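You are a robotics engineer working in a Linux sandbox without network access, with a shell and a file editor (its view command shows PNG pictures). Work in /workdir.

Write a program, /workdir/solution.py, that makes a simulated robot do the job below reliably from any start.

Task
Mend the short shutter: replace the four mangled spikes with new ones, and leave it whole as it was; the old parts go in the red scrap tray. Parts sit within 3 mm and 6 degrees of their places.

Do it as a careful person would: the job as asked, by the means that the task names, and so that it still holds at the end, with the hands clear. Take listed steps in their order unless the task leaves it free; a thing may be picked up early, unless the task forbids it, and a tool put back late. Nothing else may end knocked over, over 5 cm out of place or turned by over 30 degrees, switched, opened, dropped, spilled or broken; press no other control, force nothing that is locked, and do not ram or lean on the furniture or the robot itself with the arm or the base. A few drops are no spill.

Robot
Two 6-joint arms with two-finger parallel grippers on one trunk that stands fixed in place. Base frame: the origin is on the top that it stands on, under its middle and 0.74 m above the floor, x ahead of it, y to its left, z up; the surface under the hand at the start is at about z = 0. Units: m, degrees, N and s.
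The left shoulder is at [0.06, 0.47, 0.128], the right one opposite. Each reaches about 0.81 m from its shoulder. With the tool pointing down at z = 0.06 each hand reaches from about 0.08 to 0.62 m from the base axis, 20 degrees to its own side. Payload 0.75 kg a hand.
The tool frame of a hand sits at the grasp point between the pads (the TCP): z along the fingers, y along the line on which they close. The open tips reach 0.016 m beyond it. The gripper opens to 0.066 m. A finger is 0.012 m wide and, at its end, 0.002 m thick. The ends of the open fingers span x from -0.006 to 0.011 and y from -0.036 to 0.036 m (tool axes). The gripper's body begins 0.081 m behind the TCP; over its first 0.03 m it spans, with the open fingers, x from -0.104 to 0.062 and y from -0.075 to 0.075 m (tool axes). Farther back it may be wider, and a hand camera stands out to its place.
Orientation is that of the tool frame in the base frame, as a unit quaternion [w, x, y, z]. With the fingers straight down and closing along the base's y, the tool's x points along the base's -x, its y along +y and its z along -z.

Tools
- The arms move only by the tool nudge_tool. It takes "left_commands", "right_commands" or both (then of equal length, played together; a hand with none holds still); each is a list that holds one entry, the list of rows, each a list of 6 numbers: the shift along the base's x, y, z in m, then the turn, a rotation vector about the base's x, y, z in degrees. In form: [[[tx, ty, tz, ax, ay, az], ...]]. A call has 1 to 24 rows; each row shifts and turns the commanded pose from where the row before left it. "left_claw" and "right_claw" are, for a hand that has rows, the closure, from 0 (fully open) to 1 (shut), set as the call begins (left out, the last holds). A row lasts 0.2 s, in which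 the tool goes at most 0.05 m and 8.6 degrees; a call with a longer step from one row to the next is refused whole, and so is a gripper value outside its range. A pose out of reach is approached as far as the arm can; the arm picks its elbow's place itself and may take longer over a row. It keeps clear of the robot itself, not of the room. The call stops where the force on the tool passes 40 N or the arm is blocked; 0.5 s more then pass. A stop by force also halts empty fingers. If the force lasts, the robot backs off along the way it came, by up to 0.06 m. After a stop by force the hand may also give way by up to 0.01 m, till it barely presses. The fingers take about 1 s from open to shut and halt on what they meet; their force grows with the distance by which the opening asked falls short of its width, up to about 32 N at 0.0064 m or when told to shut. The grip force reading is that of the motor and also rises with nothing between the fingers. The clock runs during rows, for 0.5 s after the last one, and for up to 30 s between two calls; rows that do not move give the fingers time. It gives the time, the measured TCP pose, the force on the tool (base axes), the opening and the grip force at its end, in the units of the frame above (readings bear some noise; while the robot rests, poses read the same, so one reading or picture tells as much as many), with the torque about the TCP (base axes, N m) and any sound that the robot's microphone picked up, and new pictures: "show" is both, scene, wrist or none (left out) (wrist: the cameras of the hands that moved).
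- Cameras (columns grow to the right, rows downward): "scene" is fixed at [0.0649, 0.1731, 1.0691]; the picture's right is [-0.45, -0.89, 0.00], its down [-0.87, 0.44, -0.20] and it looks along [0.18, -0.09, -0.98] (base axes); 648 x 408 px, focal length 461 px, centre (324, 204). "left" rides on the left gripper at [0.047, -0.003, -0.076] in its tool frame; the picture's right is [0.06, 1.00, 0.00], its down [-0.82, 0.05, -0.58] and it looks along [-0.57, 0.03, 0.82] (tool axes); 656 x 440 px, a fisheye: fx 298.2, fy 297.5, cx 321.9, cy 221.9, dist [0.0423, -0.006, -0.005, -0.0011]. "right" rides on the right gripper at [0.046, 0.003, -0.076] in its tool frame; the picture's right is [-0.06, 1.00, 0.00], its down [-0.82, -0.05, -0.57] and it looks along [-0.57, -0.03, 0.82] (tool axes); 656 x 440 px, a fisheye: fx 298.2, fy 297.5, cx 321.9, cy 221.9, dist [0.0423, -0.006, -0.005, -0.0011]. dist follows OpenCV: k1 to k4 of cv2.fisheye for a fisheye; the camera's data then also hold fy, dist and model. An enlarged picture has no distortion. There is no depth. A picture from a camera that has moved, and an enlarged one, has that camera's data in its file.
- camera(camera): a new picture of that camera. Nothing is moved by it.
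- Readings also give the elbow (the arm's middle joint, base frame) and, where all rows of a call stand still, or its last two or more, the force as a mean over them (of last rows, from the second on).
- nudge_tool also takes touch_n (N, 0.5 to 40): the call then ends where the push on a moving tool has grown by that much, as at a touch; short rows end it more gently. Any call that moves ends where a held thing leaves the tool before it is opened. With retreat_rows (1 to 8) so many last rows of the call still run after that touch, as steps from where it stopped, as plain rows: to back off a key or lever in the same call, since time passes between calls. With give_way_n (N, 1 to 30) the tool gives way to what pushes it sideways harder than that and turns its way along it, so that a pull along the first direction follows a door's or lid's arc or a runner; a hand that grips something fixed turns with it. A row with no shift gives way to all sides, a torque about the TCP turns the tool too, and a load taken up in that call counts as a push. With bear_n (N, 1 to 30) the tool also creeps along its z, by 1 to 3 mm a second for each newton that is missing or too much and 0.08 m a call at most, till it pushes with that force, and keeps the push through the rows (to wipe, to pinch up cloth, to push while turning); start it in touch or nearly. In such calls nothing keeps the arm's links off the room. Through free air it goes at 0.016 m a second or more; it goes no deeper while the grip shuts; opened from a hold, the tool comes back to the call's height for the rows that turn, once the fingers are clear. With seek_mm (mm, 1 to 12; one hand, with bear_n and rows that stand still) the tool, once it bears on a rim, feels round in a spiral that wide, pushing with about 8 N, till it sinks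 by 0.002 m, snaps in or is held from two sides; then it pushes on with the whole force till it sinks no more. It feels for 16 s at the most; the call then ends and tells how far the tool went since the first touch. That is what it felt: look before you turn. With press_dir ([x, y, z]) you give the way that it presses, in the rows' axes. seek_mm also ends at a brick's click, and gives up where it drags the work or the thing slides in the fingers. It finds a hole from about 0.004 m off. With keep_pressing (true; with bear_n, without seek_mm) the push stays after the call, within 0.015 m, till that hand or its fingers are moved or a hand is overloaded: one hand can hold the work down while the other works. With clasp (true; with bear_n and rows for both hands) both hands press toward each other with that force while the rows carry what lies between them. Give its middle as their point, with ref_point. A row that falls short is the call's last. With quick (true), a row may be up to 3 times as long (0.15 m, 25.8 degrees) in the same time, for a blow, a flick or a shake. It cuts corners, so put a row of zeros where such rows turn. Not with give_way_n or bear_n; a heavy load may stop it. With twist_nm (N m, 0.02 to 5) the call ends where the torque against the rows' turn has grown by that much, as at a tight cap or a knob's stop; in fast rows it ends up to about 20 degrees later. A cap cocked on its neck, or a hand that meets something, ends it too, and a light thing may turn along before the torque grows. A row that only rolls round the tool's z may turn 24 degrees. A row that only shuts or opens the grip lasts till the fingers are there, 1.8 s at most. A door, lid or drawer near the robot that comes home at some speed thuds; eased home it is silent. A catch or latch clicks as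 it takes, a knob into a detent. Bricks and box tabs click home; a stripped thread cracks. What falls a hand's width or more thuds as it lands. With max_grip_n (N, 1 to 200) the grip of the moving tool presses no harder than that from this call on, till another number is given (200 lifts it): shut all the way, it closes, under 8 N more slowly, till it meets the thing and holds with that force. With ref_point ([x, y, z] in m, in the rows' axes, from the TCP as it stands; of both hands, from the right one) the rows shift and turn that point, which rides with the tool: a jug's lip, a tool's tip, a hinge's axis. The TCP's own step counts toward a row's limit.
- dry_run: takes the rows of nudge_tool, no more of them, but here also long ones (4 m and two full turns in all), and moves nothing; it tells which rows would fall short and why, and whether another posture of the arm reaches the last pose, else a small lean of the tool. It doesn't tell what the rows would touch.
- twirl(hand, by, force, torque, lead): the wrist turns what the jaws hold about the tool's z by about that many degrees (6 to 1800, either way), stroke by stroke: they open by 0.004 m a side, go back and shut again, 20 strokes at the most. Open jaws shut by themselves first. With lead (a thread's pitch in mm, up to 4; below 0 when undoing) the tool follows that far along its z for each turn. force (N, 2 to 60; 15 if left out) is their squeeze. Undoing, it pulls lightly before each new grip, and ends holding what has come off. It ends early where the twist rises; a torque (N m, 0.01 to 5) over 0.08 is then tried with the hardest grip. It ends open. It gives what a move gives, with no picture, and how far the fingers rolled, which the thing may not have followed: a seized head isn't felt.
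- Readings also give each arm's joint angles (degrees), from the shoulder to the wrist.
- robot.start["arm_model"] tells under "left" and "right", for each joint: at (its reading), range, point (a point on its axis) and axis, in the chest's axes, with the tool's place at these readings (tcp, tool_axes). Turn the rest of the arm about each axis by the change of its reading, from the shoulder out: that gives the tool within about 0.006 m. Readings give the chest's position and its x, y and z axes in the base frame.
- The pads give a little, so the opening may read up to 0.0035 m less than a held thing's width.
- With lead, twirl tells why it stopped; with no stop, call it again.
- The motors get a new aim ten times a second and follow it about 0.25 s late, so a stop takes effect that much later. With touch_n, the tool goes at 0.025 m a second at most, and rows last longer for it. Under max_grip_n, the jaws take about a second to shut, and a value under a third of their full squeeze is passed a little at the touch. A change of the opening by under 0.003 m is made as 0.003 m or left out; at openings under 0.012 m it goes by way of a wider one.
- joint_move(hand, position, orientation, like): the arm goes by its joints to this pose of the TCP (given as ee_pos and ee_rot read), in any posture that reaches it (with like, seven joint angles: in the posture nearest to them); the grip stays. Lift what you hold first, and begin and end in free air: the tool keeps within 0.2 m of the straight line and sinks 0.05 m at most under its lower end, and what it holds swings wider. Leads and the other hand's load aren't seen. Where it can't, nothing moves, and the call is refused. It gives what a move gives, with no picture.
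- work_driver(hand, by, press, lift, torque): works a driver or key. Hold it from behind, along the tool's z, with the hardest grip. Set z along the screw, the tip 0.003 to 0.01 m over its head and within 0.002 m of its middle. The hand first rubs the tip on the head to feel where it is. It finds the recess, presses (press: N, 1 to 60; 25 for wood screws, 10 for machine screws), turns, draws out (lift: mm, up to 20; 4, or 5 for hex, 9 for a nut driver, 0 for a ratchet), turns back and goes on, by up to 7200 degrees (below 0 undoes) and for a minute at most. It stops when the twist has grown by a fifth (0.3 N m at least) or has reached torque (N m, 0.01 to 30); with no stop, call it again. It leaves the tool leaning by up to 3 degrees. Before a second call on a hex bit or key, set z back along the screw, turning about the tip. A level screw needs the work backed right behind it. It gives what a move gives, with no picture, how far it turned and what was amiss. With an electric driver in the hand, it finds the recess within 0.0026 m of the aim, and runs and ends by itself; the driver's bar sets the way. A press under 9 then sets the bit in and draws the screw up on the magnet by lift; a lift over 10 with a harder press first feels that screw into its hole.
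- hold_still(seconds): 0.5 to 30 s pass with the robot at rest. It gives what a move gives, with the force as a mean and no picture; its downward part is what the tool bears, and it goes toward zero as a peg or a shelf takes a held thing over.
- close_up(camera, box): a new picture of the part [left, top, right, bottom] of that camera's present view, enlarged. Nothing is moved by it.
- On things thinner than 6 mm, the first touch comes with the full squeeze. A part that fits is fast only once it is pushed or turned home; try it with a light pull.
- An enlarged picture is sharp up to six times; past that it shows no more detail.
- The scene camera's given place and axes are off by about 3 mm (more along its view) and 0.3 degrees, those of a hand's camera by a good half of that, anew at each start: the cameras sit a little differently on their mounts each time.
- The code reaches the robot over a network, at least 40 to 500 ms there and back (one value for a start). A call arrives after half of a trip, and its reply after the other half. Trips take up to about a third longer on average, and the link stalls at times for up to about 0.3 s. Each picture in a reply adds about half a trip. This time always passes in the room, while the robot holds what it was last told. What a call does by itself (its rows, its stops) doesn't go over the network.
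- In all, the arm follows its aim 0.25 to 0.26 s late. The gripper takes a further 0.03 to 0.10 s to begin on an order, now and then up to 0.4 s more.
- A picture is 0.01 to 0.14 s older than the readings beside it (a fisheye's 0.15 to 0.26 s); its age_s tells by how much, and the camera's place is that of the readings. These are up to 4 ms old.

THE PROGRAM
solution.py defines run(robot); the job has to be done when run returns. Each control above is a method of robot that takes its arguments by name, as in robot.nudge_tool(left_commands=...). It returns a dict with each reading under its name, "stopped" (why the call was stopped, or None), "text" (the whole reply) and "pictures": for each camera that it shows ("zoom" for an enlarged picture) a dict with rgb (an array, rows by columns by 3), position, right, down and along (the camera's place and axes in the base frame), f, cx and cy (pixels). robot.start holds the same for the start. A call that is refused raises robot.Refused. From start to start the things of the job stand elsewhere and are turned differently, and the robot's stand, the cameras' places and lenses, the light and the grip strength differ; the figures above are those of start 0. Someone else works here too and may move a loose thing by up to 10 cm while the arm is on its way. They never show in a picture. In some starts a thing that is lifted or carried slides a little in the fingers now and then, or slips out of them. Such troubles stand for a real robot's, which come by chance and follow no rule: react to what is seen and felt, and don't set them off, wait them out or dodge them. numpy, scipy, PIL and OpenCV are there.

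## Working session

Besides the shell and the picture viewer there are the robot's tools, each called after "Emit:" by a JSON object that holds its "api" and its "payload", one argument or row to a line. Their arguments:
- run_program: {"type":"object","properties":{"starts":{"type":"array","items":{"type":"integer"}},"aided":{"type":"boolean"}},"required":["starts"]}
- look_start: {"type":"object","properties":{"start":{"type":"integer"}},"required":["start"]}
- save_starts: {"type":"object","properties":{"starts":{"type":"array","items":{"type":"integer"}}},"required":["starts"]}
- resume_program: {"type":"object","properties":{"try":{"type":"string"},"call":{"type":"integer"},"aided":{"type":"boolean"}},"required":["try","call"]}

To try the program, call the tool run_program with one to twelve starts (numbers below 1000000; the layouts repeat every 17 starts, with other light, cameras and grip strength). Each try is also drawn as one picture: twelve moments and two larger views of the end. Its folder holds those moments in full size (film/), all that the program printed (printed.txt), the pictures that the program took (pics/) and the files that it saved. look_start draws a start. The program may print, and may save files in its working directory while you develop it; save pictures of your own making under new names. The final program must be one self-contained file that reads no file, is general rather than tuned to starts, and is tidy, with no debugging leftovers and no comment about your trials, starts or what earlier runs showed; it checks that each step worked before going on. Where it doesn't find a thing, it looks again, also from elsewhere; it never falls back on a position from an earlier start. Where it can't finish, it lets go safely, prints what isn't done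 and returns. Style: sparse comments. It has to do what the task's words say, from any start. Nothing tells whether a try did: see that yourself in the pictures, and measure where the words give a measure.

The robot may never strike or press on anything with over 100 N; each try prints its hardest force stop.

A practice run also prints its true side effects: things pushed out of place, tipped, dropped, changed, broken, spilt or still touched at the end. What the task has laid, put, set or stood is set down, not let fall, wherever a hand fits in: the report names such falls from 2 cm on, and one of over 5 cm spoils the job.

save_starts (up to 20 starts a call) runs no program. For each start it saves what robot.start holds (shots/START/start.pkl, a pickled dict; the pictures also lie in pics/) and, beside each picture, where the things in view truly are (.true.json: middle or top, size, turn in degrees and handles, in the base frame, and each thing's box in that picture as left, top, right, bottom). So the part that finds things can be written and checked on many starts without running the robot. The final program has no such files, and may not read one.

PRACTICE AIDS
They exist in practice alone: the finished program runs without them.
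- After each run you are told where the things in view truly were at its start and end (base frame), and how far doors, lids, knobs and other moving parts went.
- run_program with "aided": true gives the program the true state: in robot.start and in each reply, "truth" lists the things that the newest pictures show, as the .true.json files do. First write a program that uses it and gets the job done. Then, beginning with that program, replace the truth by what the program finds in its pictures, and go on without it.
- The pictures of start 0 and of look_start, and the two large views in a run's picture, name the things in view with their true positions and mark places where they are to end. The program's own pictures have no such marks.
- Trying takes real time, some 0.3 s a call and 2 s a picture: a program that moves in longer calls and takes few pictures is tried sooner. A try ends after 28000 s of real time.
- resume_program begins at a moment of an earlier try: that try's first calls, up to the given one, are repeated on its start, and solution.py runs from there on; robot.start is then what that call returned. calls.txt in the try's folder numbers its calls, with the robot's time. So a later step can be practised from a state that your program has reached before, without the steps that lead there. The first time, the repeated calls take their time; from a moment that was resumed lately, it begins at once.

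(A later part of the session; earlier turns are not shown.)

View /workdir/pics/m3.png

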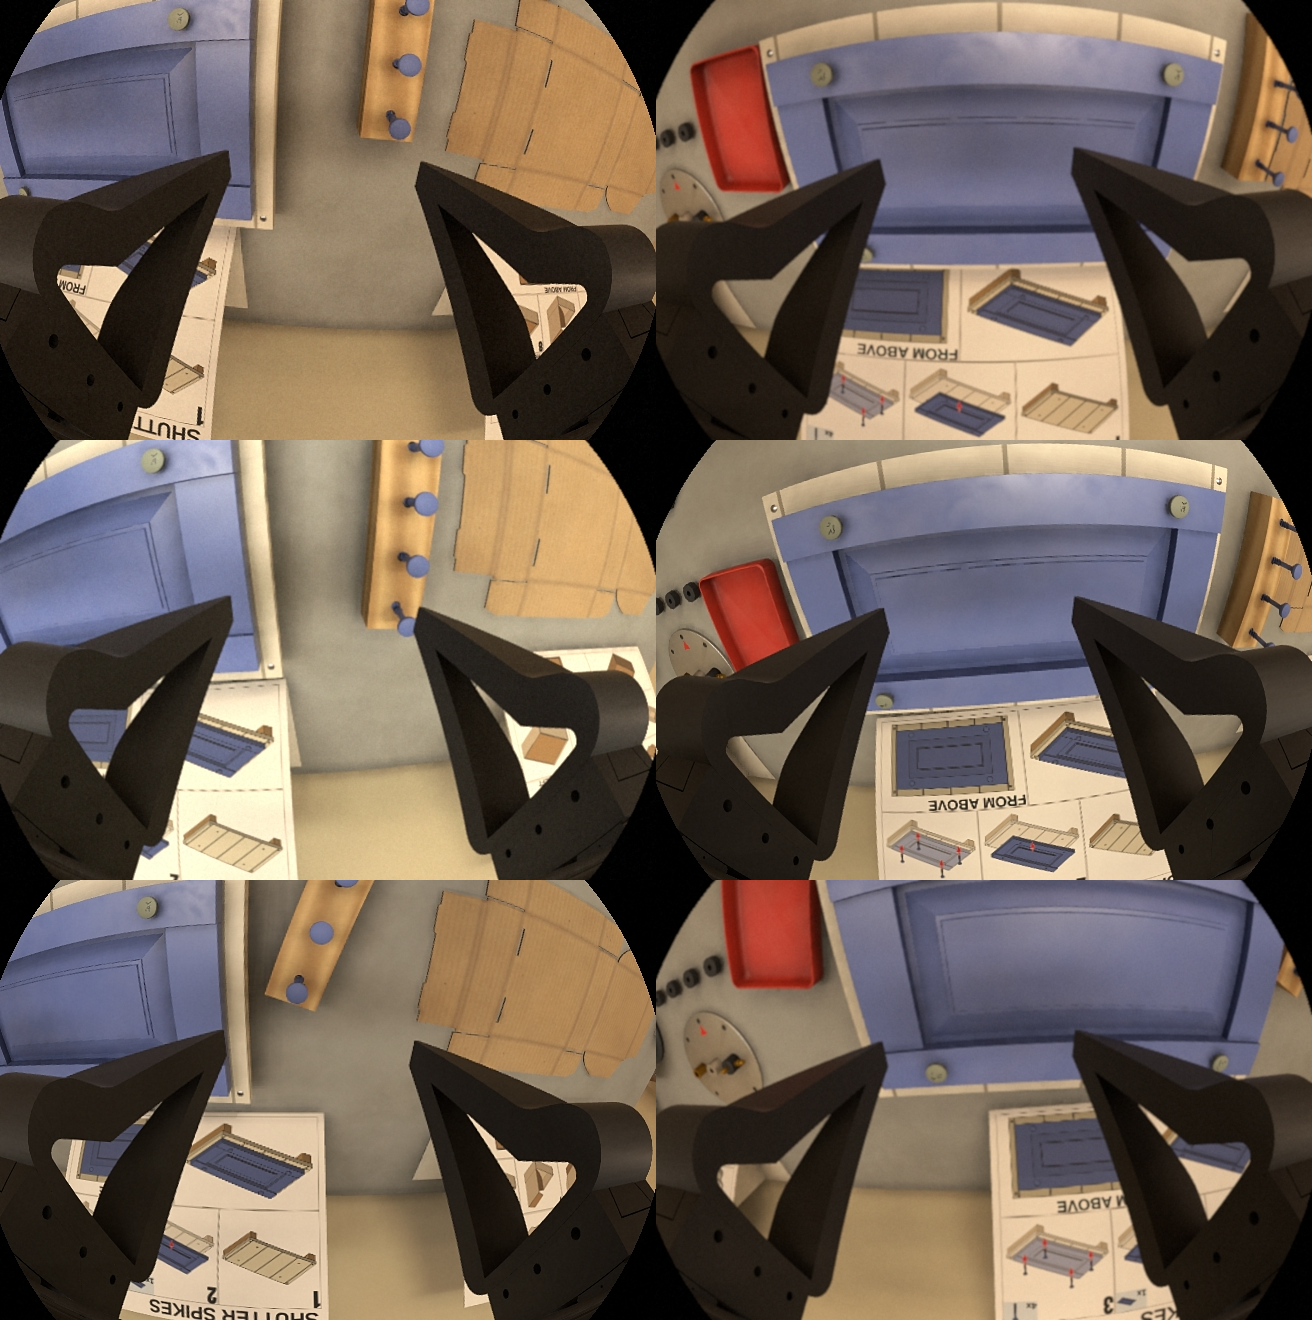

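```bash
mkdir -p /workdir/dev; cd /workdir; cat > dev/base.py <<'EOF'
import numpy as np, cv2, time, pickle
from scipy.spatial.transform import Rotation as Rot
np.set_printoptions(precision=4, suppress=True, linewidth=160)
DOWN = np.diag([-1.0, 1.0, -1.0])
def qR(q): return Rot.from_quat([q[1], q[2], q[3], q[0]]).as_matrix()
def rv(v): return Rot.from_rotvec(np.radians(v)).as_matrix()
def logd(R): return np.degrees(Rot.from_matrix(R).as_rotvec())
def ori(yaw, pitch=0): return rv([0, 0, yaw]) @ rv([0, -pitch, 0]) @ DOWN
class Arm:
    def __init__(s, robot, side):
        s.robot, s.side, s.r = robot, side, robot.start
        s.cp, s.cR = s.p.copy(), s.R.copy()
    @property
    def p(s): return np.array(s.r[s.side + '_ee_pos'])
    @property
    def R(s): return qR(s.r[s.side + '_ee_rot'])
    def rows(s, rows, claw=None, tag='', **kw):
        a = {s.side + '_commands': [[list(map(float, r)) for r in rows]]}
        if claw is not None: a[s.side + '_claw'] = claw
        s.r = s.robot.nudge_tool(**a, **kw)
        for r in rows:
            s.cp = s.cp + np.array(r[:3]); s.cR = rv(r[3:]) @ s.cR
        r = s.r
        print(tag, s.side, 't', r['time_s'], 'p', s.p, 'err mm', 1000 * (s.p - s.cp), 'deg', logd(s.R @ s.cR.T).round(1), 'F', r[s.side + '_wrist_force'], 'gap', r[s.side + '_finger_gap'], r[s.side + '_finger_force'], r['stopped'])
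        return s.r
    def to(s, p, R=None, step=0.03, astep=6, claw=None, **kw):
        R = s.cR if R is None else R
        d = np.array(p) - s.cp; w = logd(R @ s.cR.T)
        n = int(max(1, np.ceil(np.linalg.norm(d) / step), np.ceil(np.linalg.norm(w) / astep)))
        rows = [list(d / n) + list(w / n)] * n
        while len(rows) > 24:
            s.rows(rows[:24], claw); rows = rows[24:]
        return s.rows(rows, claw, **kw)
def truth(r, name):
    return [t for t in r.get('truth', []) if t['name'] == name]
EOF
cat dev/base.py > solution.py; cat >> solution.py <<'EOF'
def run(robot):
    print(robot.start.keys()); print(robot.start['truth'] if not isinstance(robot.start['truth'], list) else robot.start['truth'][:2])
    L = Arm(robot, 'left'); Rr = Arm(robot, 'right')
    z = robot.close_up(camera='scene', box=[130, 0, 346, 136]); print(z['text']); print({k: v for k, v in z['pictures']['zoom'].items() if k != 'rgb'})
    L.to([0.22, 0.24, 0.16], ori(0), show='wrist')
    L.to([0.258, 0.24, 0.13], ori(0), show='wrist')
    z = robot.close_up(camera='left', box=[240, 170, 404, 280]); print(z['text']); print({k: v for k, v in z['pictures']['zoom'].items() if k != 'rgb'})
    L.to([0.25, 0.32, 0.15], ori(-60, 0), show='wrist')
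    L.to([0.225, 0.30, 0.11], ori(-60, 35), show='wrist')
    z = robot.close_up(camera='left', box=[200, 40, 446, 205])
    L.to([0.25, 0.32, 0.16], ori(0, 0))
    L.to([0.19, 0.38, 0.16], ori(0, 0))
    L.to([0.19, 0.38, 0.11], ori(0, 20), show='wrist')
    z = robot.close_up(camera='left', box=[200, 100, 446, 265])
    print(L.r['text'])
    print(robot.dry_run(left_commands=[[[0.25, -0.42, 0.05, 0, 0, 0]]])['text'])
EOF
```

```text
(no output)
```

Emit:
{"api": "run_program", "payload": {
  "starts": [0],
  "aided": true
}}

```text
start 0: the program ran to its end; ended at 15 s after 12 calls; force stops 0; side effects: none; picture: runs/003_start0/film.png
truly, at the start (base frame, m): short shutter middle [0.348, 0.1, 0.067], turned -90.0 degrees; blue spike middle [0.252, 0.382, 0.045], turned -94.0 degrees; blue spike middle [0.301, 0.378, 0.045], turned -94.0 degrees; blue spike middle [0.353, 0.374, 0.045], turned -94.0 degrees; blue spike middle [0.407, 0.37, 0.045], turned -94.0 degrees; mangled spike middle [0.258, 0.24, 0.046], turned -90.0 degrees; mangled spike middle [0.438, 0.24, 0.046], turned -90.0 degrees; mangled spike middle [0.258, -0.04, 0.046], turned -90.0 degrees; mangled spike middle [0.438, -0.04, 0.046], turned -90.0 degrees; spike tray top [0.325, -0.214, 0.004], turned -78.0 degrees; tank cover middle [0.433, -0.425, 0.02], turned -90.0 degrees; thumb nut middle [0.288, -0.452, 0.008], turned -90.0 degrees; thumb nut middle [0.288, -0.51, 0.008], turned -90.0 degrees; thumb nut middle [0.288, -0.394, 0.008], turned -90.0 degrees; paint tank middle [0.328, -0.645, 0.071], turned -90.0 degrees; thumb nut middle [0.288, -0.336, 0.008], turned -90.0 degrees
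truly, at the end (base frame, m): short shutter middle [0.348, 0.1, 0.067], turned -90.0 degrees; blue spike middle [0.252, 0.382, 0.045], turned -94.0 degrees; blue spike middle [0.301, 0.378, 0.045], turned -94.0 degrees; blue spike middle [0.353, 0.374, 0.045], turned -94.0 degrees; blue spike middle [0.407, 0.37, 0.045], turned -94.0 degrees; mangled spike middle [0.258, 0.24, 0.046], turned -90.0 degrees; mangled spike middle [0.438, 0.24, 0.046], turned -90.0 degrees; mangled spike middle [0.258, -0.04, 0.046], turned -90.0 degrees; mangled spike middle [0.438, -0.04, 0.046], turned -90.0 degrees; spike tray top [0.325, -0.214, 0.004], turned -78.0 degrees; drilled block middle [0.328, 0.376, 0.02], turned -94.0 degrees; tank cover middle [0.433, -0.425, 0.02], turned -90.0 degrees; thumb nut middle [0.288, -0.452, 0.008], turned -90.0 degrees; thumb nut middle [0.288, -0.51, 0.008], turned -90.0 degrees; flat brown box inner wall middle [0.303, 0.546, 0.002], turned to -0.0 degrees (shut 90.0, open 0.0); thumb nut middle [0.288, -0.394, 0.008], turned -90.0 degrees
truly, parts that move: flat brown box inner wall turns from 90 (shut) to 0 (open) degrees: -0 at the start, -0 to -0 on the way, -0 at the end
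45], 'size': [0.019, 0.019, 0.082], 'yaw': -94.0, 'tilt': 2, 'foot_top_z': [0.004, 0.086]}]
3.00 times; it has an f, cx and cy of its own
{'position': array([0.0649, 0.1731, 1.0691]), 'right': array([-0.4502, -0.8929,  0.    ]), 'down': array([-0.8749,  0.4411, -0.1997]), 'along': array([ 0.1783, -0.0899, -0.9799]), 'f': 1382.7, 'cx': 582.0, 'cy': 612.0, 'age_s': 0.104}
 left t 2.5 p [0.2206 0.2413 0.1662] err mm [0.6 1.3 6.2] deg [-0.5 -0.7  0.1] F [1.8, -0.6, 5.9] gap 0.0661 0.1 None
 left t 3.6 p [0.2565 0.2401 0.133 ] err mm [-1.5  0.1  3. ] deg [-0.3 -0.7 -0. ] F [-1.3, 0.8, 4.1] gap 0.0661 0.0 None
3.87 times; it has an f, cx and cy of its own
{'position': array([0.211 , 0.2378, 0.2074]), 'right': array([-0.0596,  0.9982, -0.0055]), 'down': array([0.8088, 0.0516, 0.5859]), 'along': array([ 0.5851,  0.0305, -0.8104]), 'f': 1153.4, 'cx': 327.6, 'cy': 315.2, 'age_s': 0.213}
 left t 6.6 p [0.2498 0.3192 0.1487] err mm [-0.2 -0.8 -1.3] deg [-0.1  0.5  0.2] F [8.7, -8.8, 1.2] gap 0.0661 0.0 None
 left t 8.5 p [0.2222 0.3004 0.1109] err mm [-2.8  0.4  0.9] deg [ 0.4  0.8 -0.6] F [7.3, -7.5, 1.4] gap 0.0661 0.1 None
 left t 11.8 p [0.2474 0.3221 0.1613] err mm [-2.6  2.1  1.3] deg [ 0.  -0.8 -0.6] F [-7.6, 4.3, -4.6] gap 0.0661 0.0 None
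 left t 13.0 p [0.1915 0.3789 0.1626] err mm [ 1.5 -1.1  2.6] deg [ 0.1 -0.6 -0.1] F [6.5, -6.9, 2.6] gap 0.0661 0.0 None
 left t 14.4 p [0.1867 0.3819 0.1139] err mm [-3.3  1.9  3.9] deg [0.5 0.2 0.2] F [5.7, -6.9, 4.2] gap 0.0661 0.0 None
time_s: 14.4
left_ee_pos: [0.1867, 0.3819, 0.1139]
left_ee_rot: [0.172, -0.001, 0.985, 0.005]
left_wrist_force: [5.7, -6.9, 4.2]
left_torque: [0.19, 0.19, 0.09]
left_finger_gap: 0.0661
left_finger_force: 0.0
left_joint angles: [56.9, -48.1, 0.0, 151.8, -18.4, 66.9, 62.8]
left_elbow: [-0.04, 0.624, 0.3731]
right_ee_pos: [0.3961, -0.4699, 0.2048]
right_ee_rot: [-0.004, 0.001, 1.0, -0.001]
right_wrist_force: [0.2, 0.0, -0.3]
right_torque: [0.02, 0.08, 0.01]
right_finger_gap: 0.0661
right_finger_force: 0.1
right_joint angles: [0.1, -3.9, 0.0, 99.1, -0.1, 85.3, 0.1]
right_elbow: [0.099, -0.4699, 0.431]
left joints allow a turn about the tool's z of: [240.0, -110.0]
chest position: [0.0001, -0.0001, 0.1281]
chest axes: [[1.0, 0.0, 0.0], [0.0, 1.0, 0.0], [0.0, 0.0, 1.0]]
left hand would fall short: row 1 (row 1: the arm is stretched; short by 0.031 m and 0.0 degrees; no clear posture reaches the last pose from here; it does with the tool turned by [-28.0, 0.0, -11.0] degrees about the base axes)
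```

```bash
cd /workdir; ls -R runs/003_start0 | head -60; cat runs/003_start0/calls.txt | cut -c1-200; cat > dev/mont.py <<'EOF'
import sys
from PIL import Image, ImageDraw
def mont(files,out,cols=2,scale=1.0):
    ims=[Image.open(f).convert('RGB') for f in files]
    w=int(max(i.width for i in ims)*scale);h=int(max(i.height for i in ims)*scale)
    W=Image.new('RGB',(w*cols,h*((len(ims)+cols-1)//cols)))
    for k,(i,f) in enumerate(zip(ims,files)):
        i=i.resize((int(i.width*scale),int(i.height*scale)),Image.LANCZOS)
        ImageDraw.Draw(i).text((3,3),f.split('/')[-1],fill=(255,255,0))
        W.paste(i,((k%cols)*w,(k//cols)*h))
    W.save(out)
if __name__=='__main__':
    mont(sys.argv[4:],sys.argv[1],int(sys.argv[2]),float(sys.argv[3]))
EOF
python3 dev/mont.py pics/a.png 2 1 $(ls runs/003_start0/pics/*.png | grep -v 000_)
```

```text
runs/003_start0:
calls.txt
film
film.png
pics
printed.txt
solution.py

runs/003_start0/film:
00_0s.png
01_0s.png
02_7s.png
03_7s.png
04_7s.png
05_7s.png
06_12s.png
07_12s.png
08_12s.png
09_12s.png
10_15s.png
11_15s.png

runs/003_start0/pics:
000_left.json
000_left.png
000_right.json
000_right.png
000_scene.json
000_scene.png
001_zoom.json
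001_zoom.png
002_left.json
002_left.png
003_left.json
003_left.png
004_zoom.json
004_zoom.png
005_left.json
005_left.png
007_left.json
007_left.png
008_zoom.json
008_zoom.png
012_left.json
012_left.png
013_zoom.json
013_zoom.png
1 0.1 s close_up
2 2.5 s nudge_tool
3 3.6 s nudge_tool
4 3.8 s close_up
5 6.6 s nudge_tool
6 8.5 s nudge_tool
7 8.7 s close_up
8 11.8 s nudge_tool
9 13.0 s nudge_tool
10 14.4 s nudge_tool
11 14.6 s close_up
12 14.8 s dry_run
```

View /workdir/pics/a.png

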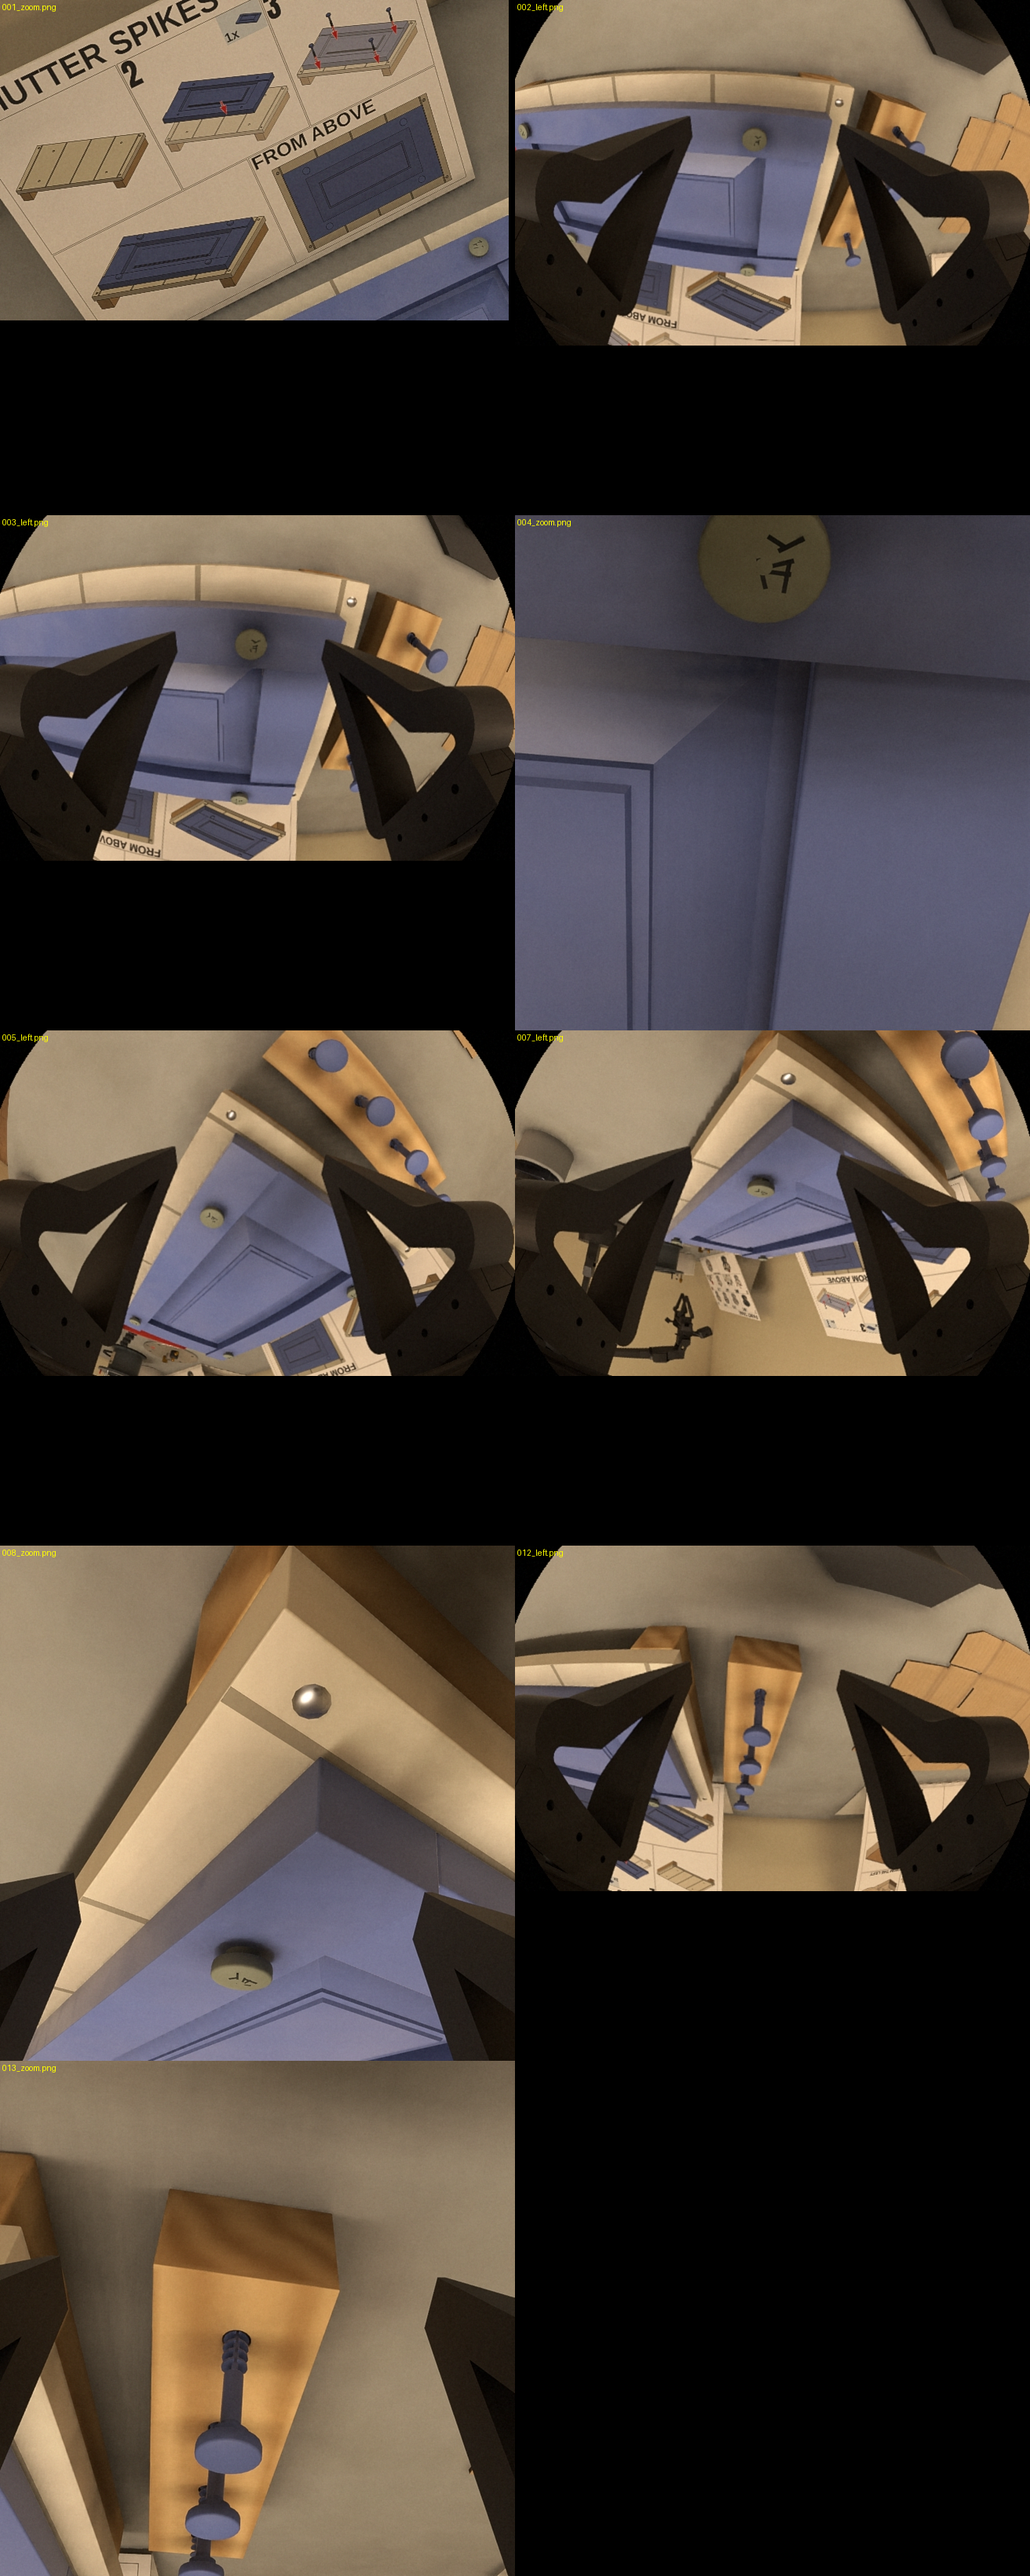

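```bash
cd /workdir; cat > dev/cam.py <<'EOF'
import json, numpy as np, cv2
from scipy.spatial.transform import Rotation as Rot
np.set_printoptions(precision=4, suppress=True, linewidth=160)
def load(path):
    d=json.load(open(path.replace('.png','.json')))
    d={k:(np.array(v) if isinstance(v,list) else v) for k,v in d.items()}
    d['rgb']=cv2.imread(path)[:,:,::-1].copy()
    return d
def axes(p): 
    U,_,V=np.linalg.svd(np.array([p['right'],p['down'],p['along']]).T); return U@V
def proj_c(p,X):
    X=np.atleast_2d(X)
    if p.get('model')=='fisheye':
        r=np.hypot(X[:,0],X[:,1])+1e-12; th=np.arctan2(r,X[:,2]); k=p['dist']
        d=th*(1+k[0]*th**2+k[1]*th**4+k[2]*th**6+k[3]*th**8)/r
    else: d=1/X[:,2]
    return np.c_[p['cx']+p['f']*X[:,0]*d,p['cy']+p.get('fy',p['f'])*X[:,1]*d]
def proj(p,P): return proj_c(p,(np.atleast_2d(P)-p['position'])@axes(p))
def ray_c(p,uv):
    uv=np.atleast_2d(uv).astype(float)
    x=(uv[:,0]-p['cx'])/p['f']; y=(uv[:,1]-p['cy'])/p.get('fy',p['f'])
    if p.get('model')=='fisheye':
        rd=np.hypot(x,y)+1e-12; th=rd.copy(); k=p['dist']
        for _ in range(8): th=rd/(1+k[0]*th**2+k[1]*th**4+k[2]*th**6+k[3]*th**8)
        return np.c_[x/rd*np.sin(th),y/rd*np.sin(th),np.cos(th)]
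    v=np.c_[x,y,np.ones_like(x)]; return v/np.linalg.norm(v,axis=1)[:,None]
def ray(p,uv): return ray_c(p,uv)@axes(p).T
def onz(p,uv,z):
    d=ray(p,uv); return p['position']+d*((z-p['position'][2])/d[:,2])[:,None]
EOF
cd dev; python3 -c "
from cam import *
p=load('../runs/003_start0/pics/003_left.png')
print(onz(p,[[320,163]],0.087), proj(p,[[0.258,0.24,0.087],[0.438,0.24,0.087]]))
print(ray(p,[[320,163]]),p['position'])
im=cv2.resize(p['rgb'],None,fx=2,fy=2,interpolation=cv2.INTER_CUBIC)
c=np.array([0.348,0.1,0.077])
for a,b in [((-1,-1),(-1,1)),((-1,1),(1,1)),((1,1),(1,-1)),((1,-1),(-1,-1))]:
    P=c+np.linspace([a[0]*.11,a[1]*.2,0],[b[0]*.11,b[1]*.2,0],40)
    for u in proj(p,P): cv2.circle(im,(int(u[0]*2),int(u[1]*2)),2,(255,0,0),-1)
R=Rot.from_quat([0,1,0,0]).as_matrix()
cv2.imwrite('../pics/a.png',im[:,:,::-1])
"; cat ../runs/003_start0/pics/003_left.json ../runs/003_start0/pics/004_zoom.json ../runs/003_start0/pics/008_zoom.json; python3 -c "
from PIL import Image
print(Image.open('../runs/003_start0/pics/008_zoom.png').size,Image.open('../runs/003_start0/pics/004_zoom.png').size,Image.open('../runs/003_start0/pics/001_zoom.png').size)"
```

```text
[[0.2658 0.2397 0.087 ]] [[321.7818 146.7461]
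 [308.9062 358.5005]]
[[ 0.4152  0.0133 -0.9096]] [0.2106 0.2379 0.2079]
{"position": [0.2106, 0.2379, 0.2079], "right": [-0.0594, 0.9982, -0.0055], "down": [0.8088, 0.0514, 0.5858], "along": [0.585, 0.0303, -0.8104], "f": 298.2, "cx": 321.9, "cy": 221.9, "fy": 297.5, "dist": [0.0423, -0.006, -0.005, -0.0011], "model": "fisheye", "age_s": 0.221}{"position": [0.211, 0.2378, 0.2074], "right": [-0.0596, 0.9982, -0.0055], "down": [0.8088, 0.0516, 0.5859], "along": [0.5851, 0.0305, -0.8104], "f": 1153.4, "cx": 327.6, "cy": 315.2, "age_s": 0.213}{"position": [0.1813, 0.37, 0.1465], "right": [0.8433, 0.5357, -0.0438], "down": [0.2226, -0.2738, 0.9357], "along": [0.4893, -0.7987, -0.3502], "f": 664.4, "cx": 324.6, "cy": 590.1, "age_s": 0.214}(656, 656) (656, 656) (648, 408)
```

View /workdir/pics/a.png

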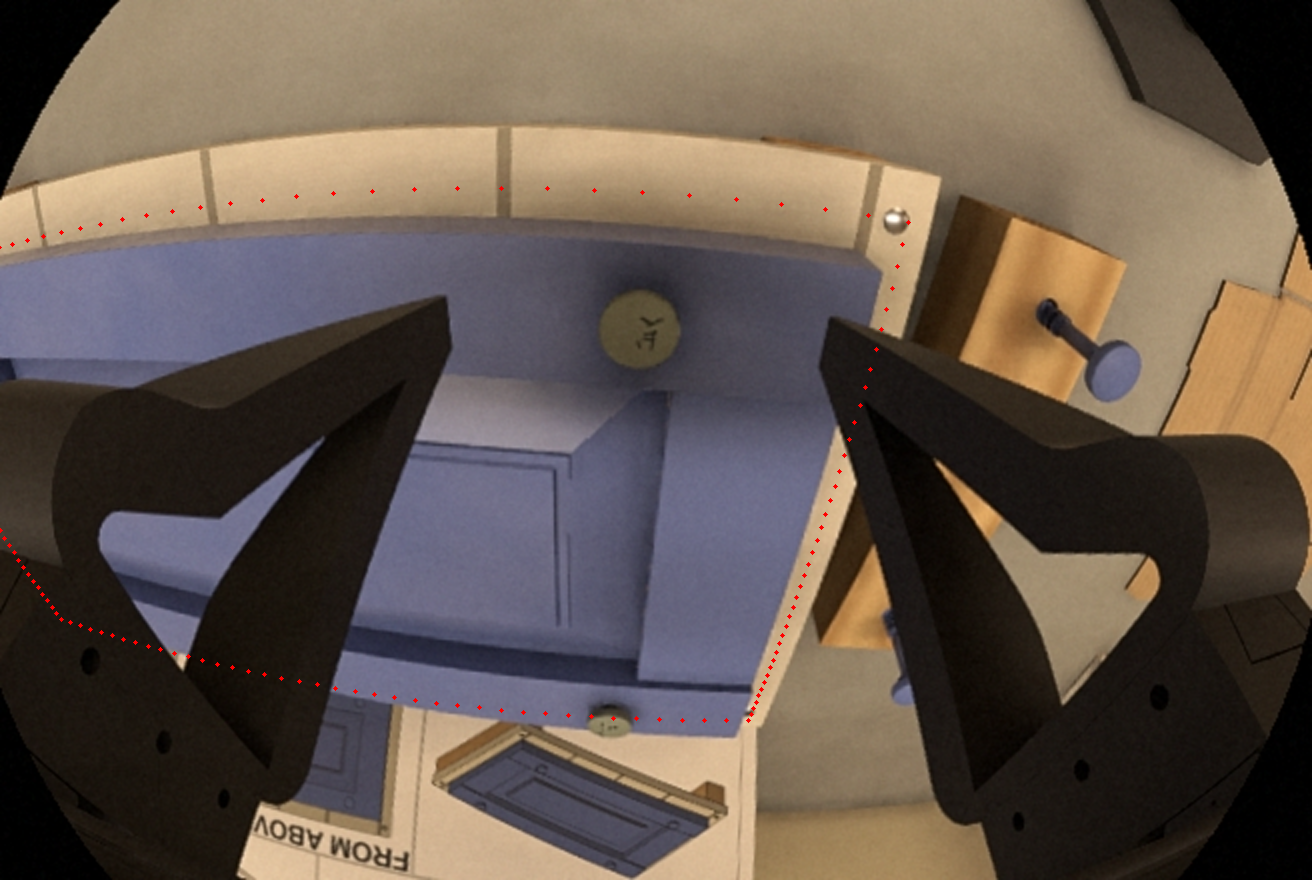

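```bash
cd /workdir; cat dev/base.py > solution.py; cat >> solution.py <<'EOF'
def run(robot):
    L = Arm(robot, 'left'); Rr = Arm(robot, 'right')
    L.to([0.22, 0.24, 0.16], ori(0))
    L.to([0.2665, 0.24, 0.115], ori(0), claw=0.5, show='wrist')
    robot.close_up(camera='left', box=[240, 100, 404, 250])
    for i in range(6):
        r = L.rows([[0, 0, -0.004, 0, 0, 0]], tag='down')
    robot.close_up(camera='left', box=[240, 100, 404, 250])
    r = L.rows([[0, 0, -0.003, 0, 0, 0]] * 5, touch_n=4, tag='touch')
    print(r['text'])
    r = L.rows([[0, 0, 0, 0, 0, 0]], tag='still')
    r = L.rows([[0, 0, 0, 0, 0, 0]], claw=1.0, tag='grip')
    print(r['text'])
    robot.close_up(camera='left', box=[240, 100, 404, 250])
    for i in range(24):
        r = L.rows([[0, 0, 0.004, 0, 0, 0]], tag='up')
        print([ (t['centre'], t['tilt']) for t in truth(r, 'mangled spike')][:1])
    L.rows([[0, 0, 0.02, 0, 0, 0]], show='both')
    robot.close_up(camera='left', box=[240, 50, 404, 200])
    L.rows([[-0.03, 0.0, 0.0, 0, 0, 0]], show='wrist')
    robot.close_up(camera='left', box=[240, 50, 404, 200])
    Rr.to([0.25, -0.2, 0.25], ori(70, 30))
    Rr.to([0.23, 0.05, 0.19], ori(75, 55), show='wrist')
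    robot.close_up(camera='right', box=[240, 150, 404, 314])
EOF
```

```text
(no output)
```

Emit:
{"api": "run_program", "payload": {
  "starts": [0],
  "aided": true
}}

```text
start 0: the program ran to its end; ended at 41 s after 45 calls; force stops 0; side effects: worn spike is still touched; picture: runs/004_start0/film.png
truly, at the start (base frame, m): short shutter middle [0.348, 0.1, 0.067], turned -90.0 degrees; blue spike middle [0.252, 0.382, 0.045], turned -94.0 degrees; blue spike middle [0.301, 0.378, 0.045], turned -94.0 degrees; blue spike middle [0.353, 0.374, 0.045], turned -94.0 degrees; blue spike middle [0.407, 0.37, 0.045], turned -94.0 degrees; mangled spike middle [0.258, 0.24, 0.046], turned -90.0 degrees; mangled spike middle [0.438, 0.24, 0.046], turned -90.0 degrees; mangled spike middle [0.258, -0.04, 0.046], turned -90.0 degrees; mangled spike middle [0.438, -0.04, 0.046], turned -90.0 degrees; spike tray top [0.325, -0.214, 0.004], turned -78.0 degrees; tank cover middle [0.433, -0.425, 0.02], turned -90.0 degrees; thumb nut middle [0.288, -0.452, 0.008], turned -90.0 degrees; thumb nut middle [0.288, -0.51, 0.008], turned -90.0 degrees; thumb nut middle [0.288, -0.394, 0.008], turned -90.0 degrees; paint tank middle [0.328, -0.645, 0.071], turned -90.0 degrees; thumb nut middle [0.288, -0.336, 0.008], turned -90.0 degrees
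truly, at the end (base frame, m): short shutter middle [0.348, 0.1, 0.067], turned -90.0 degrees; blue spike middle [0.252, 0.382, 0.045], turned -94.0 degrees; blue spike middle [0.301, 0.378, 0.045], turned -94.0 degrees; blue spike middle [0.353, 0.374, 0.045], turned -94.0 degrees; blue spike middle [0.407, 0.37, 0.045], turned -94.0 degrees; mangled spike middle [0.231, 0.236, 0.16], turned -92.0 degrees; mangled spike middle [0.438, 0.24, 0.046], turned -90.0 degrees; mangled spike middle [0.258, -0.04, 0.046], turned -90.0 degrees; mangled spike middle [0.438, -0.04, 0.046], turned -90.0 degrees; spike tray top [0.325, -0.214, 0.004], turned -78.0 degrees; drilled block middle [0.328, 0.376, 0.02], turned -94.0 degrees; red scrap tray middle [0.325, -0.214, 0.014], turned -78.0 degrees; flat brown box inner wall middle [0.303, 0.546, 0.002], turned to -0.0 degrees (shut 90.0, open 0.0); flat brown box wall top middle [0.303, 0.575, 0.002], turned to -0.0 degrees (shut 90.0, open 0.0); leaflet middle [0.626, 0.125, 0.133], turned -88.0 degrees; thumb nut middle [0.288, -0.336, 0.008], turned -90.0 degrees
truly, parts that move: flat brown box inner wall turns from 90 (shut) to 0 (open) degrees: -0 at the start, -0 to -0 on the way, -0 at the end; flat brown box wall top turns from 90 (shut) to 0 (open) degrees: -0 at the start, -0 to -0 on the way, -0 at the end
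8 32.4 None
[([0.257, 0.241, 0.082], 3)]
up left t 22.6 p [0.2616 0.2417 0.1332] err mm [-4.9  1.7  9.2] deg [1.5 0.6 0.1] F [-1.6, -1.8, -8.3] gap 0.018 31.8 None
[([0.257, 0.241, 0.085], 3)]
up left t 23.4 p [0.2626 0.2414 0.1371] err mm [-3.9  1.4  9.1] deg [1.6 0.6 0.1] F [0.2, -0.8, -8.8] gap 0.018 32.3 None
[([0.257, 0.241, 0.089], 3)]
up left t 24.2 p [0.2626 0.2414 0.1408] err mm [-3.9  1.4  8.8] deg [1.6 0.6 0.1] F [-0.5, -1.8, -7.2] gap 0.018 32.0 None
[([0.257, 0.241, 0.093], 3)]
up left t 25.1 p [0.2624 0.242  0.1454] err mm [-4.1  2.   9.4] deg [1.5 0.6 0.1] F [0.2, -1.6, -8.1] gap 0.018 32.2 None
[([0.257, 0.241, 0.097], 3)]
up left t 25.9 p [0.2632 0.2414 0.1489] err mm [-3.3  1.4  8.9] deg [1.6 0.6 0.1] F [-0.8, -0.5, -9.3] gap 0.018 32.1 None
[([0.258, 0.241, 0.101], 3)]
up left t 26.8 p [0.263  0.2415 0.1539] err mm [-3.5  1.5  9.9] deg [1.6 0.5 0.1] F [-0.7, -1.0, -7.7] gap 0.018 32.2 None
[([0.258, 0.241, 0.106], 3)]
up left t 27.7 p [0.2632 0.2418 0.1574] err mm [-3.3  1.8  9.4] deg [1.6 0.6 0.1] F [-0.3, -0.8, -8.7] gap 0.018 32.1 None
[([0.258, 0.241, 0.109], 3)]
up left t 28.5 p [0.2637 0.2411 0.161 ] err mm [-2.8  1.1  9. ] deg [1.6 0.7 0.1] F [0.6, -2.0, -8.4] gap 0.018 32.2 None
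[([0.258, 0.241, 0.113], 3)]
up left t 29.3 p [0.2637 0.2418 0.165 ] err mm [-2.8  1.8  9. ] deg [1.6 0.7 0.1] F [0.4, -2.0, -7.8] gap 0.018 32.7 None
[([0.258, 0.241, 0.117], 3)]
up left t 30.1 p [0.2644 0.2407 0.1704] err mm [-2.1  0.7 10.4] deg [1.5 0.6 0.1] F [1.2, -1.9, -8.5] gap 0.018 31.8 None
[([0.259, 0.24, 0.122], 3)]
up left t 30.9 p [0.2648 0.2411 0.1739] err mm [-1.7  1.1  9.9] deg [1.6 0.7 0.1] F [0.3, -0.4, -8.4] gap 0.018 31.7 None
[([0.259, 0.24, 0.126], 3)]
up left t 31.8 p [0.2647 0.2409 0.1769] err mm [-1.8  0.9  8.9] deg [1.6 0.7 0.1] F [0.5, -1.6, -8.9] gap 0.018 32.4 None
[([0.259, 0.24, 0.129], 3)]
up left t 32.6 p [0.2648 0.2408 0.1808] err mm [-1.7  0.8  8.8] deg [1.6 0.7 0.1] F [-1.1, -1.8, -8.2] gap 0.018 32.2 None
[([0.259, 0.24, 0.133], 3)]
 left t 33.4 p [0.2659 0.2393 0.1996] err mm [-0.6 -0.7  7.6] deg [1.6 0.7 0.1] F [1.3, 0.3, -7.9] gap 0.018 31.5 None
 left t 34.5 p [0.2389 0.2356 0.2089] err mm [ 2.4 -4.4 16.9] deg [ 0.8 -0.   0.1] F [8.3, -9.0, 2.7] gap 0.018 32.2 None
 right t 38.0 p [ 0.2515 -0.2029  0.2463] err mm [ 1.5 -2.9 -3.7] deg [-0.4  0.8 -0.3] F [-1.5, -1.5, -1.4] gap 0.0661 0.1 None
 right t 40.4 p [0.2304 0.0448 0.1863] err mm [ 0.4 -5.2 -3.7] deg [-0.5  0.  -0.1] F [-4.6, -11.0, 0.2] gap 0.0661 0.1 None
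```

```bash
cd /workdir; grep -v "^right_\|^chest\|joint\|elbow" runs/004_start0/printed.txt | head -62 | cut -c1-170; ls runs/004_start0/pics/*.png;  python3 dev/mont.py pics/a.png 3 0.8 $(ls runs/004_start0/pics/*zoom.png)
```

```text
 left t 2.4 p [0.2198 0.2416 0.1658] err mm [-0.2  1.6  5.8] deg [-0.5 -0.7  0.1] F [1.7, -0.5, 5.9] gap 0.0661 0.1 None
 left t 3.6 p [0.265  0.2406 0.1197] err mm [-1.5  0.6  4.7] deg [ 0.  -0.8 -0.1] F [0.3, -1.1, 5.7] gap 0.0331 0.0 None
down left t 4.7 p [0.2663 0.2407 0.116 ] err mm [-0.2  0.7  5. ] deg [-0.1 -0.9 -0. ] F [-0.1, -2.2, 6.4] gap 0.0331 0.0 None
down left t 5.5 p [0.2663 0.2405 0.1136] err mm [-0.2  0.5  6.6] deg [-0.1 -0.9 -0. ] F [0.7, -0.6, 6.3] gap 0.0331 0.1 None
down left t 6.4 p [0.2655 0.241  0.1087] err mm [-1.   1.   5.7] deg [-0.1 -0.8 -0. ] F [1.1, -0.9, 5.6] gap 0.0331 0.1 None
down left t 7.2 p [0.2653 0.2412 0.1049] err mm [-1.2  1.2  5.9] deg [-0.1 -0.8 -0. ] F [1.4, 0.2, 5.5] gap 0.0331 0.1 None
down left t 8.0 p [0.2656 0.2408 0.1004] err mm [-0.9  0.8  5.4] deg [-0.1 -0.8 -0.1] F [0.6, 0.4, 6.0] gap 0.0331 0.0 None
down left t 8.9 p [0.2659 0.2403 0.0959] err mm [-0.6  0.3  4.9] deg [-0.1 -0.9 -0.1] F [2.2, 0.4, 5.7] gap 0.0331 0.1 None
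touch left t 10.2 p [0.2647 0.2419 0.0937] err mm [-1.8  1.9 17.7] deg [ 0.1 -0.8  0. ] F [-1.1, 2.0, -1.8] gap 0.0331 0.0 stopped in row 3 (left hand): the force on the 
time_s: 10.2
left_ee_pos: [0.2647, 0.2419, 0.0937]
left_ee_rot: [0.007, 0.0, 1.0, 0.001]
left_wrist_force: [-1.1, 2.0, -1.8]
left_torque: [-0.26, -0.12, 0.02]
left_finger_gap: 0.0331
left_finger_force: 0.0
stopped in row 3 (left hand): the force on the tool changed by as much as was asked; the commanded pose now lies on the row's line, as far along as the tool got
still left t 11.1 p [0.2643 0.2416 0.0936] err mm [-2.2  1.6 17.6] deg [-0.  -0.6  0.1] F [0.6, -1.9, 0.2] gap 0.0331 0.1 None
grip left t 12.3 p [0.264  0.2389 0.0939] err mm [-2.5 -1.1 17.9] deg [-0.5 -0.7  0.3] F [2.0, -5.5, -1.2] gap 0.018 31.8 None
time_s: 12.3
left_ee_pos: [0.264, 0.2389, 0.0939]
left_ee_rot: [0.006, -0.003, 1.0, -0.004]
left_wrist_force: [2.0, -5.5, -1.2]
left_mean force: [1.66, -4.09, -0.54]
left_torque: [-0.09, -0.01, 0.06]
left_finger_gap: 0.018
left_finger_force: 31.8
up left t 13.4 p [0.264  0.2389 0.094 ] err mm [-2.5 -1.1 14. ] deg [-0.3 -0.7  0.3] F [0.4, -1.8, -14.7] gap 0.018 31.9 None
[([0.258, 0.24, 0.046], 0)]
up left t 14.2 p [0.263  0.2398 0.0973] err mm [-3.5 -0.2 13.3] deg [ 0.2 -0.2  0.2] F [1.2, -3.7, -9.8] gap 0.018 32.0 None
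[([0.257, 0.24, 0.05], 1)]
up left t 15.0 p [0.262  0.2404 0.0991] err mm [-4.5  0.4 11.1] deg [0.6 0.1 0.1] F [2.5, -4.0, -9.2] gap 0.018 32.6 None
[([0.258, 0.24, 0.051], 3)]
up left t 15.8 p [0.2621 0.2407 0.1022] err mm [-4.4  0.7 10.2] deg [0.9 0.3 0.1] F [1.7, -5.2, -9.4] gap 0.018 31.7 None
[([0.257, 0.24, 0.054], 3)]
up left t 16.6 p [0.2619 0.2406 0.1055] err mm [-4.6  0.6  9.5] deg [1.  0.3 0.1] F [1.9, -3.8, -9.9] gap 0.018 32.7 None
[([0.257, 0.241, 0.058], 3)]
up left t 17.5 p [0.2615 0.2409 0.1098] err mm [-5.   0.9  9.8] deg [1.  0.3 0.1] F [1.9, -3.0, -10.4] gap 0.018 31.9 None
[([0.257, 0.241, 0.062], 3)]
up left t 18.3 p [0.2618 0.241  0.1138] err mm [-4.7  1.   9.8] deg [1.3 0.5 0.1] F [0.5, -2.5, -9.4] gap 0.018 31.3 None
[([0.257, 0.241, 0.066], 3)]
up left t 19.2 p [0.2613 0.2415 0.1179] err mm [-5.2  1.5  9.9] deg [1.1 0.5 0.1] F [1.1, -2.1, -8.9] gap 0.018 32.4 None
[([0.257, 0.241, 0.07], 3)]
up left t 20.1 p [0.2619 0.2414 0.1223] err mm [-4.6  1.4 10.3] deg [ 1.4  0.5 -0. ] F [0.1, -2.1, -8.4] gap 0.018 32.2 None
[([0.257, 0.241, 0.074], 3)]
up left t 20.9 p [0.2618 0.2417 0.1264] err mm [-4.7  1.7 10.4] deg [1.4 0.5 0.1] F [0.0, -2.1, -9.5] gap 0.018 32.5 None
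[([0.257, 0.241, 0.078], 3)]
up left t 21.8 p [0.2617 0.2416 0.1299] err mm [-4.8  1.6  9.9] deg [1.5 0.5 0.1] F [-0.4, -1.2, -8.6] gap 0.018 32.4 None
[([0.257, 0.241, 0.082], 3)]
up left t 22.6 p [0.2616 0.2417 0.1332] err mm [-4.9  1.7  9.2] deg [1.5 0.6 0.1] F [-1.6, -1.8, -8.3] gap 0.018 31.8 None
[([0.257, 0.241, 0.085], 3)]
up left t 23.4 p [0.2626 0.2414 0.1371] err mm [-3.9  1.4  9.1] deg [1.6 0.6 0.1] F [0.2, -0.8, -8.8] gap 0.018 32.3 None
[([0.257, 0.241, 0.089], 3)]
up left t 24.2 p [0.2626 0.2414 0.1408] err mm [-3.9  1.4  8.8] deg [1.6 0.6 0.1] F [-0.5, -1.8, -7.2] gap 0.018 32.0 None
[([0.257, 0.241, 0.093], 3)]
up left t 25.1 p [0.2624 0.242  0.1454] err mm [-4.1  2.   9.4] deg [1.5 0.6 0.1] F [0.2, -1.6, -8.1] gap 0.018 32.2 None
[([0.257, 0.241, 0.097], 3)]
up left t 25.9 p [0.2632 0.2414 0.1489] err mm [-3.3  1.4  8.9] deg [1.6 0.6 0.1] F [-0.8, -0.5, -9.3] gap 0.018 32.1 None
[([0.258, 0.241, 0.101], 3)]
up left t 26.8 p [0.263  0.2415 0.1539] err mm [-3.5  1.5  9.9] deg [1.6 0.5 0.1] F [-0.7, -1.0, -7.7] gap 0.018 32.2 None
[([0.258, 0.241, 0.106], 3)]
up left t 27.7 p [0.2632 0.2418 0.1574] err mm [-3.3  1.8  9.4] deg [1.6 0.6 0.1] F [-0.3, -0.8, -8.7] gap 0.018 32.1 None
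runs/004_start0/pics/000_left.png
runs/004_start0/pics/000_right.png
runs/004_start0/pics/000_scene.png
runs/004_start0/pics/002_left.png
runs/004_start0/pics/003_zoom.png
runs/004_start0/pics/011_zoom.png
runs/004_start0/pics/016_zoom.png
runs/004_start0/pics/045_left.png
runs/004_start0/pics/045_scene.png
runs/004_start0/pics/046_zoom.png
runs/004_start0/pics/047_left.png
runs/004_start0/pics/048_zoom.png
runs/004_start0/pics/050_right.png
runs/004_start0/pics/052_zoom.png
```

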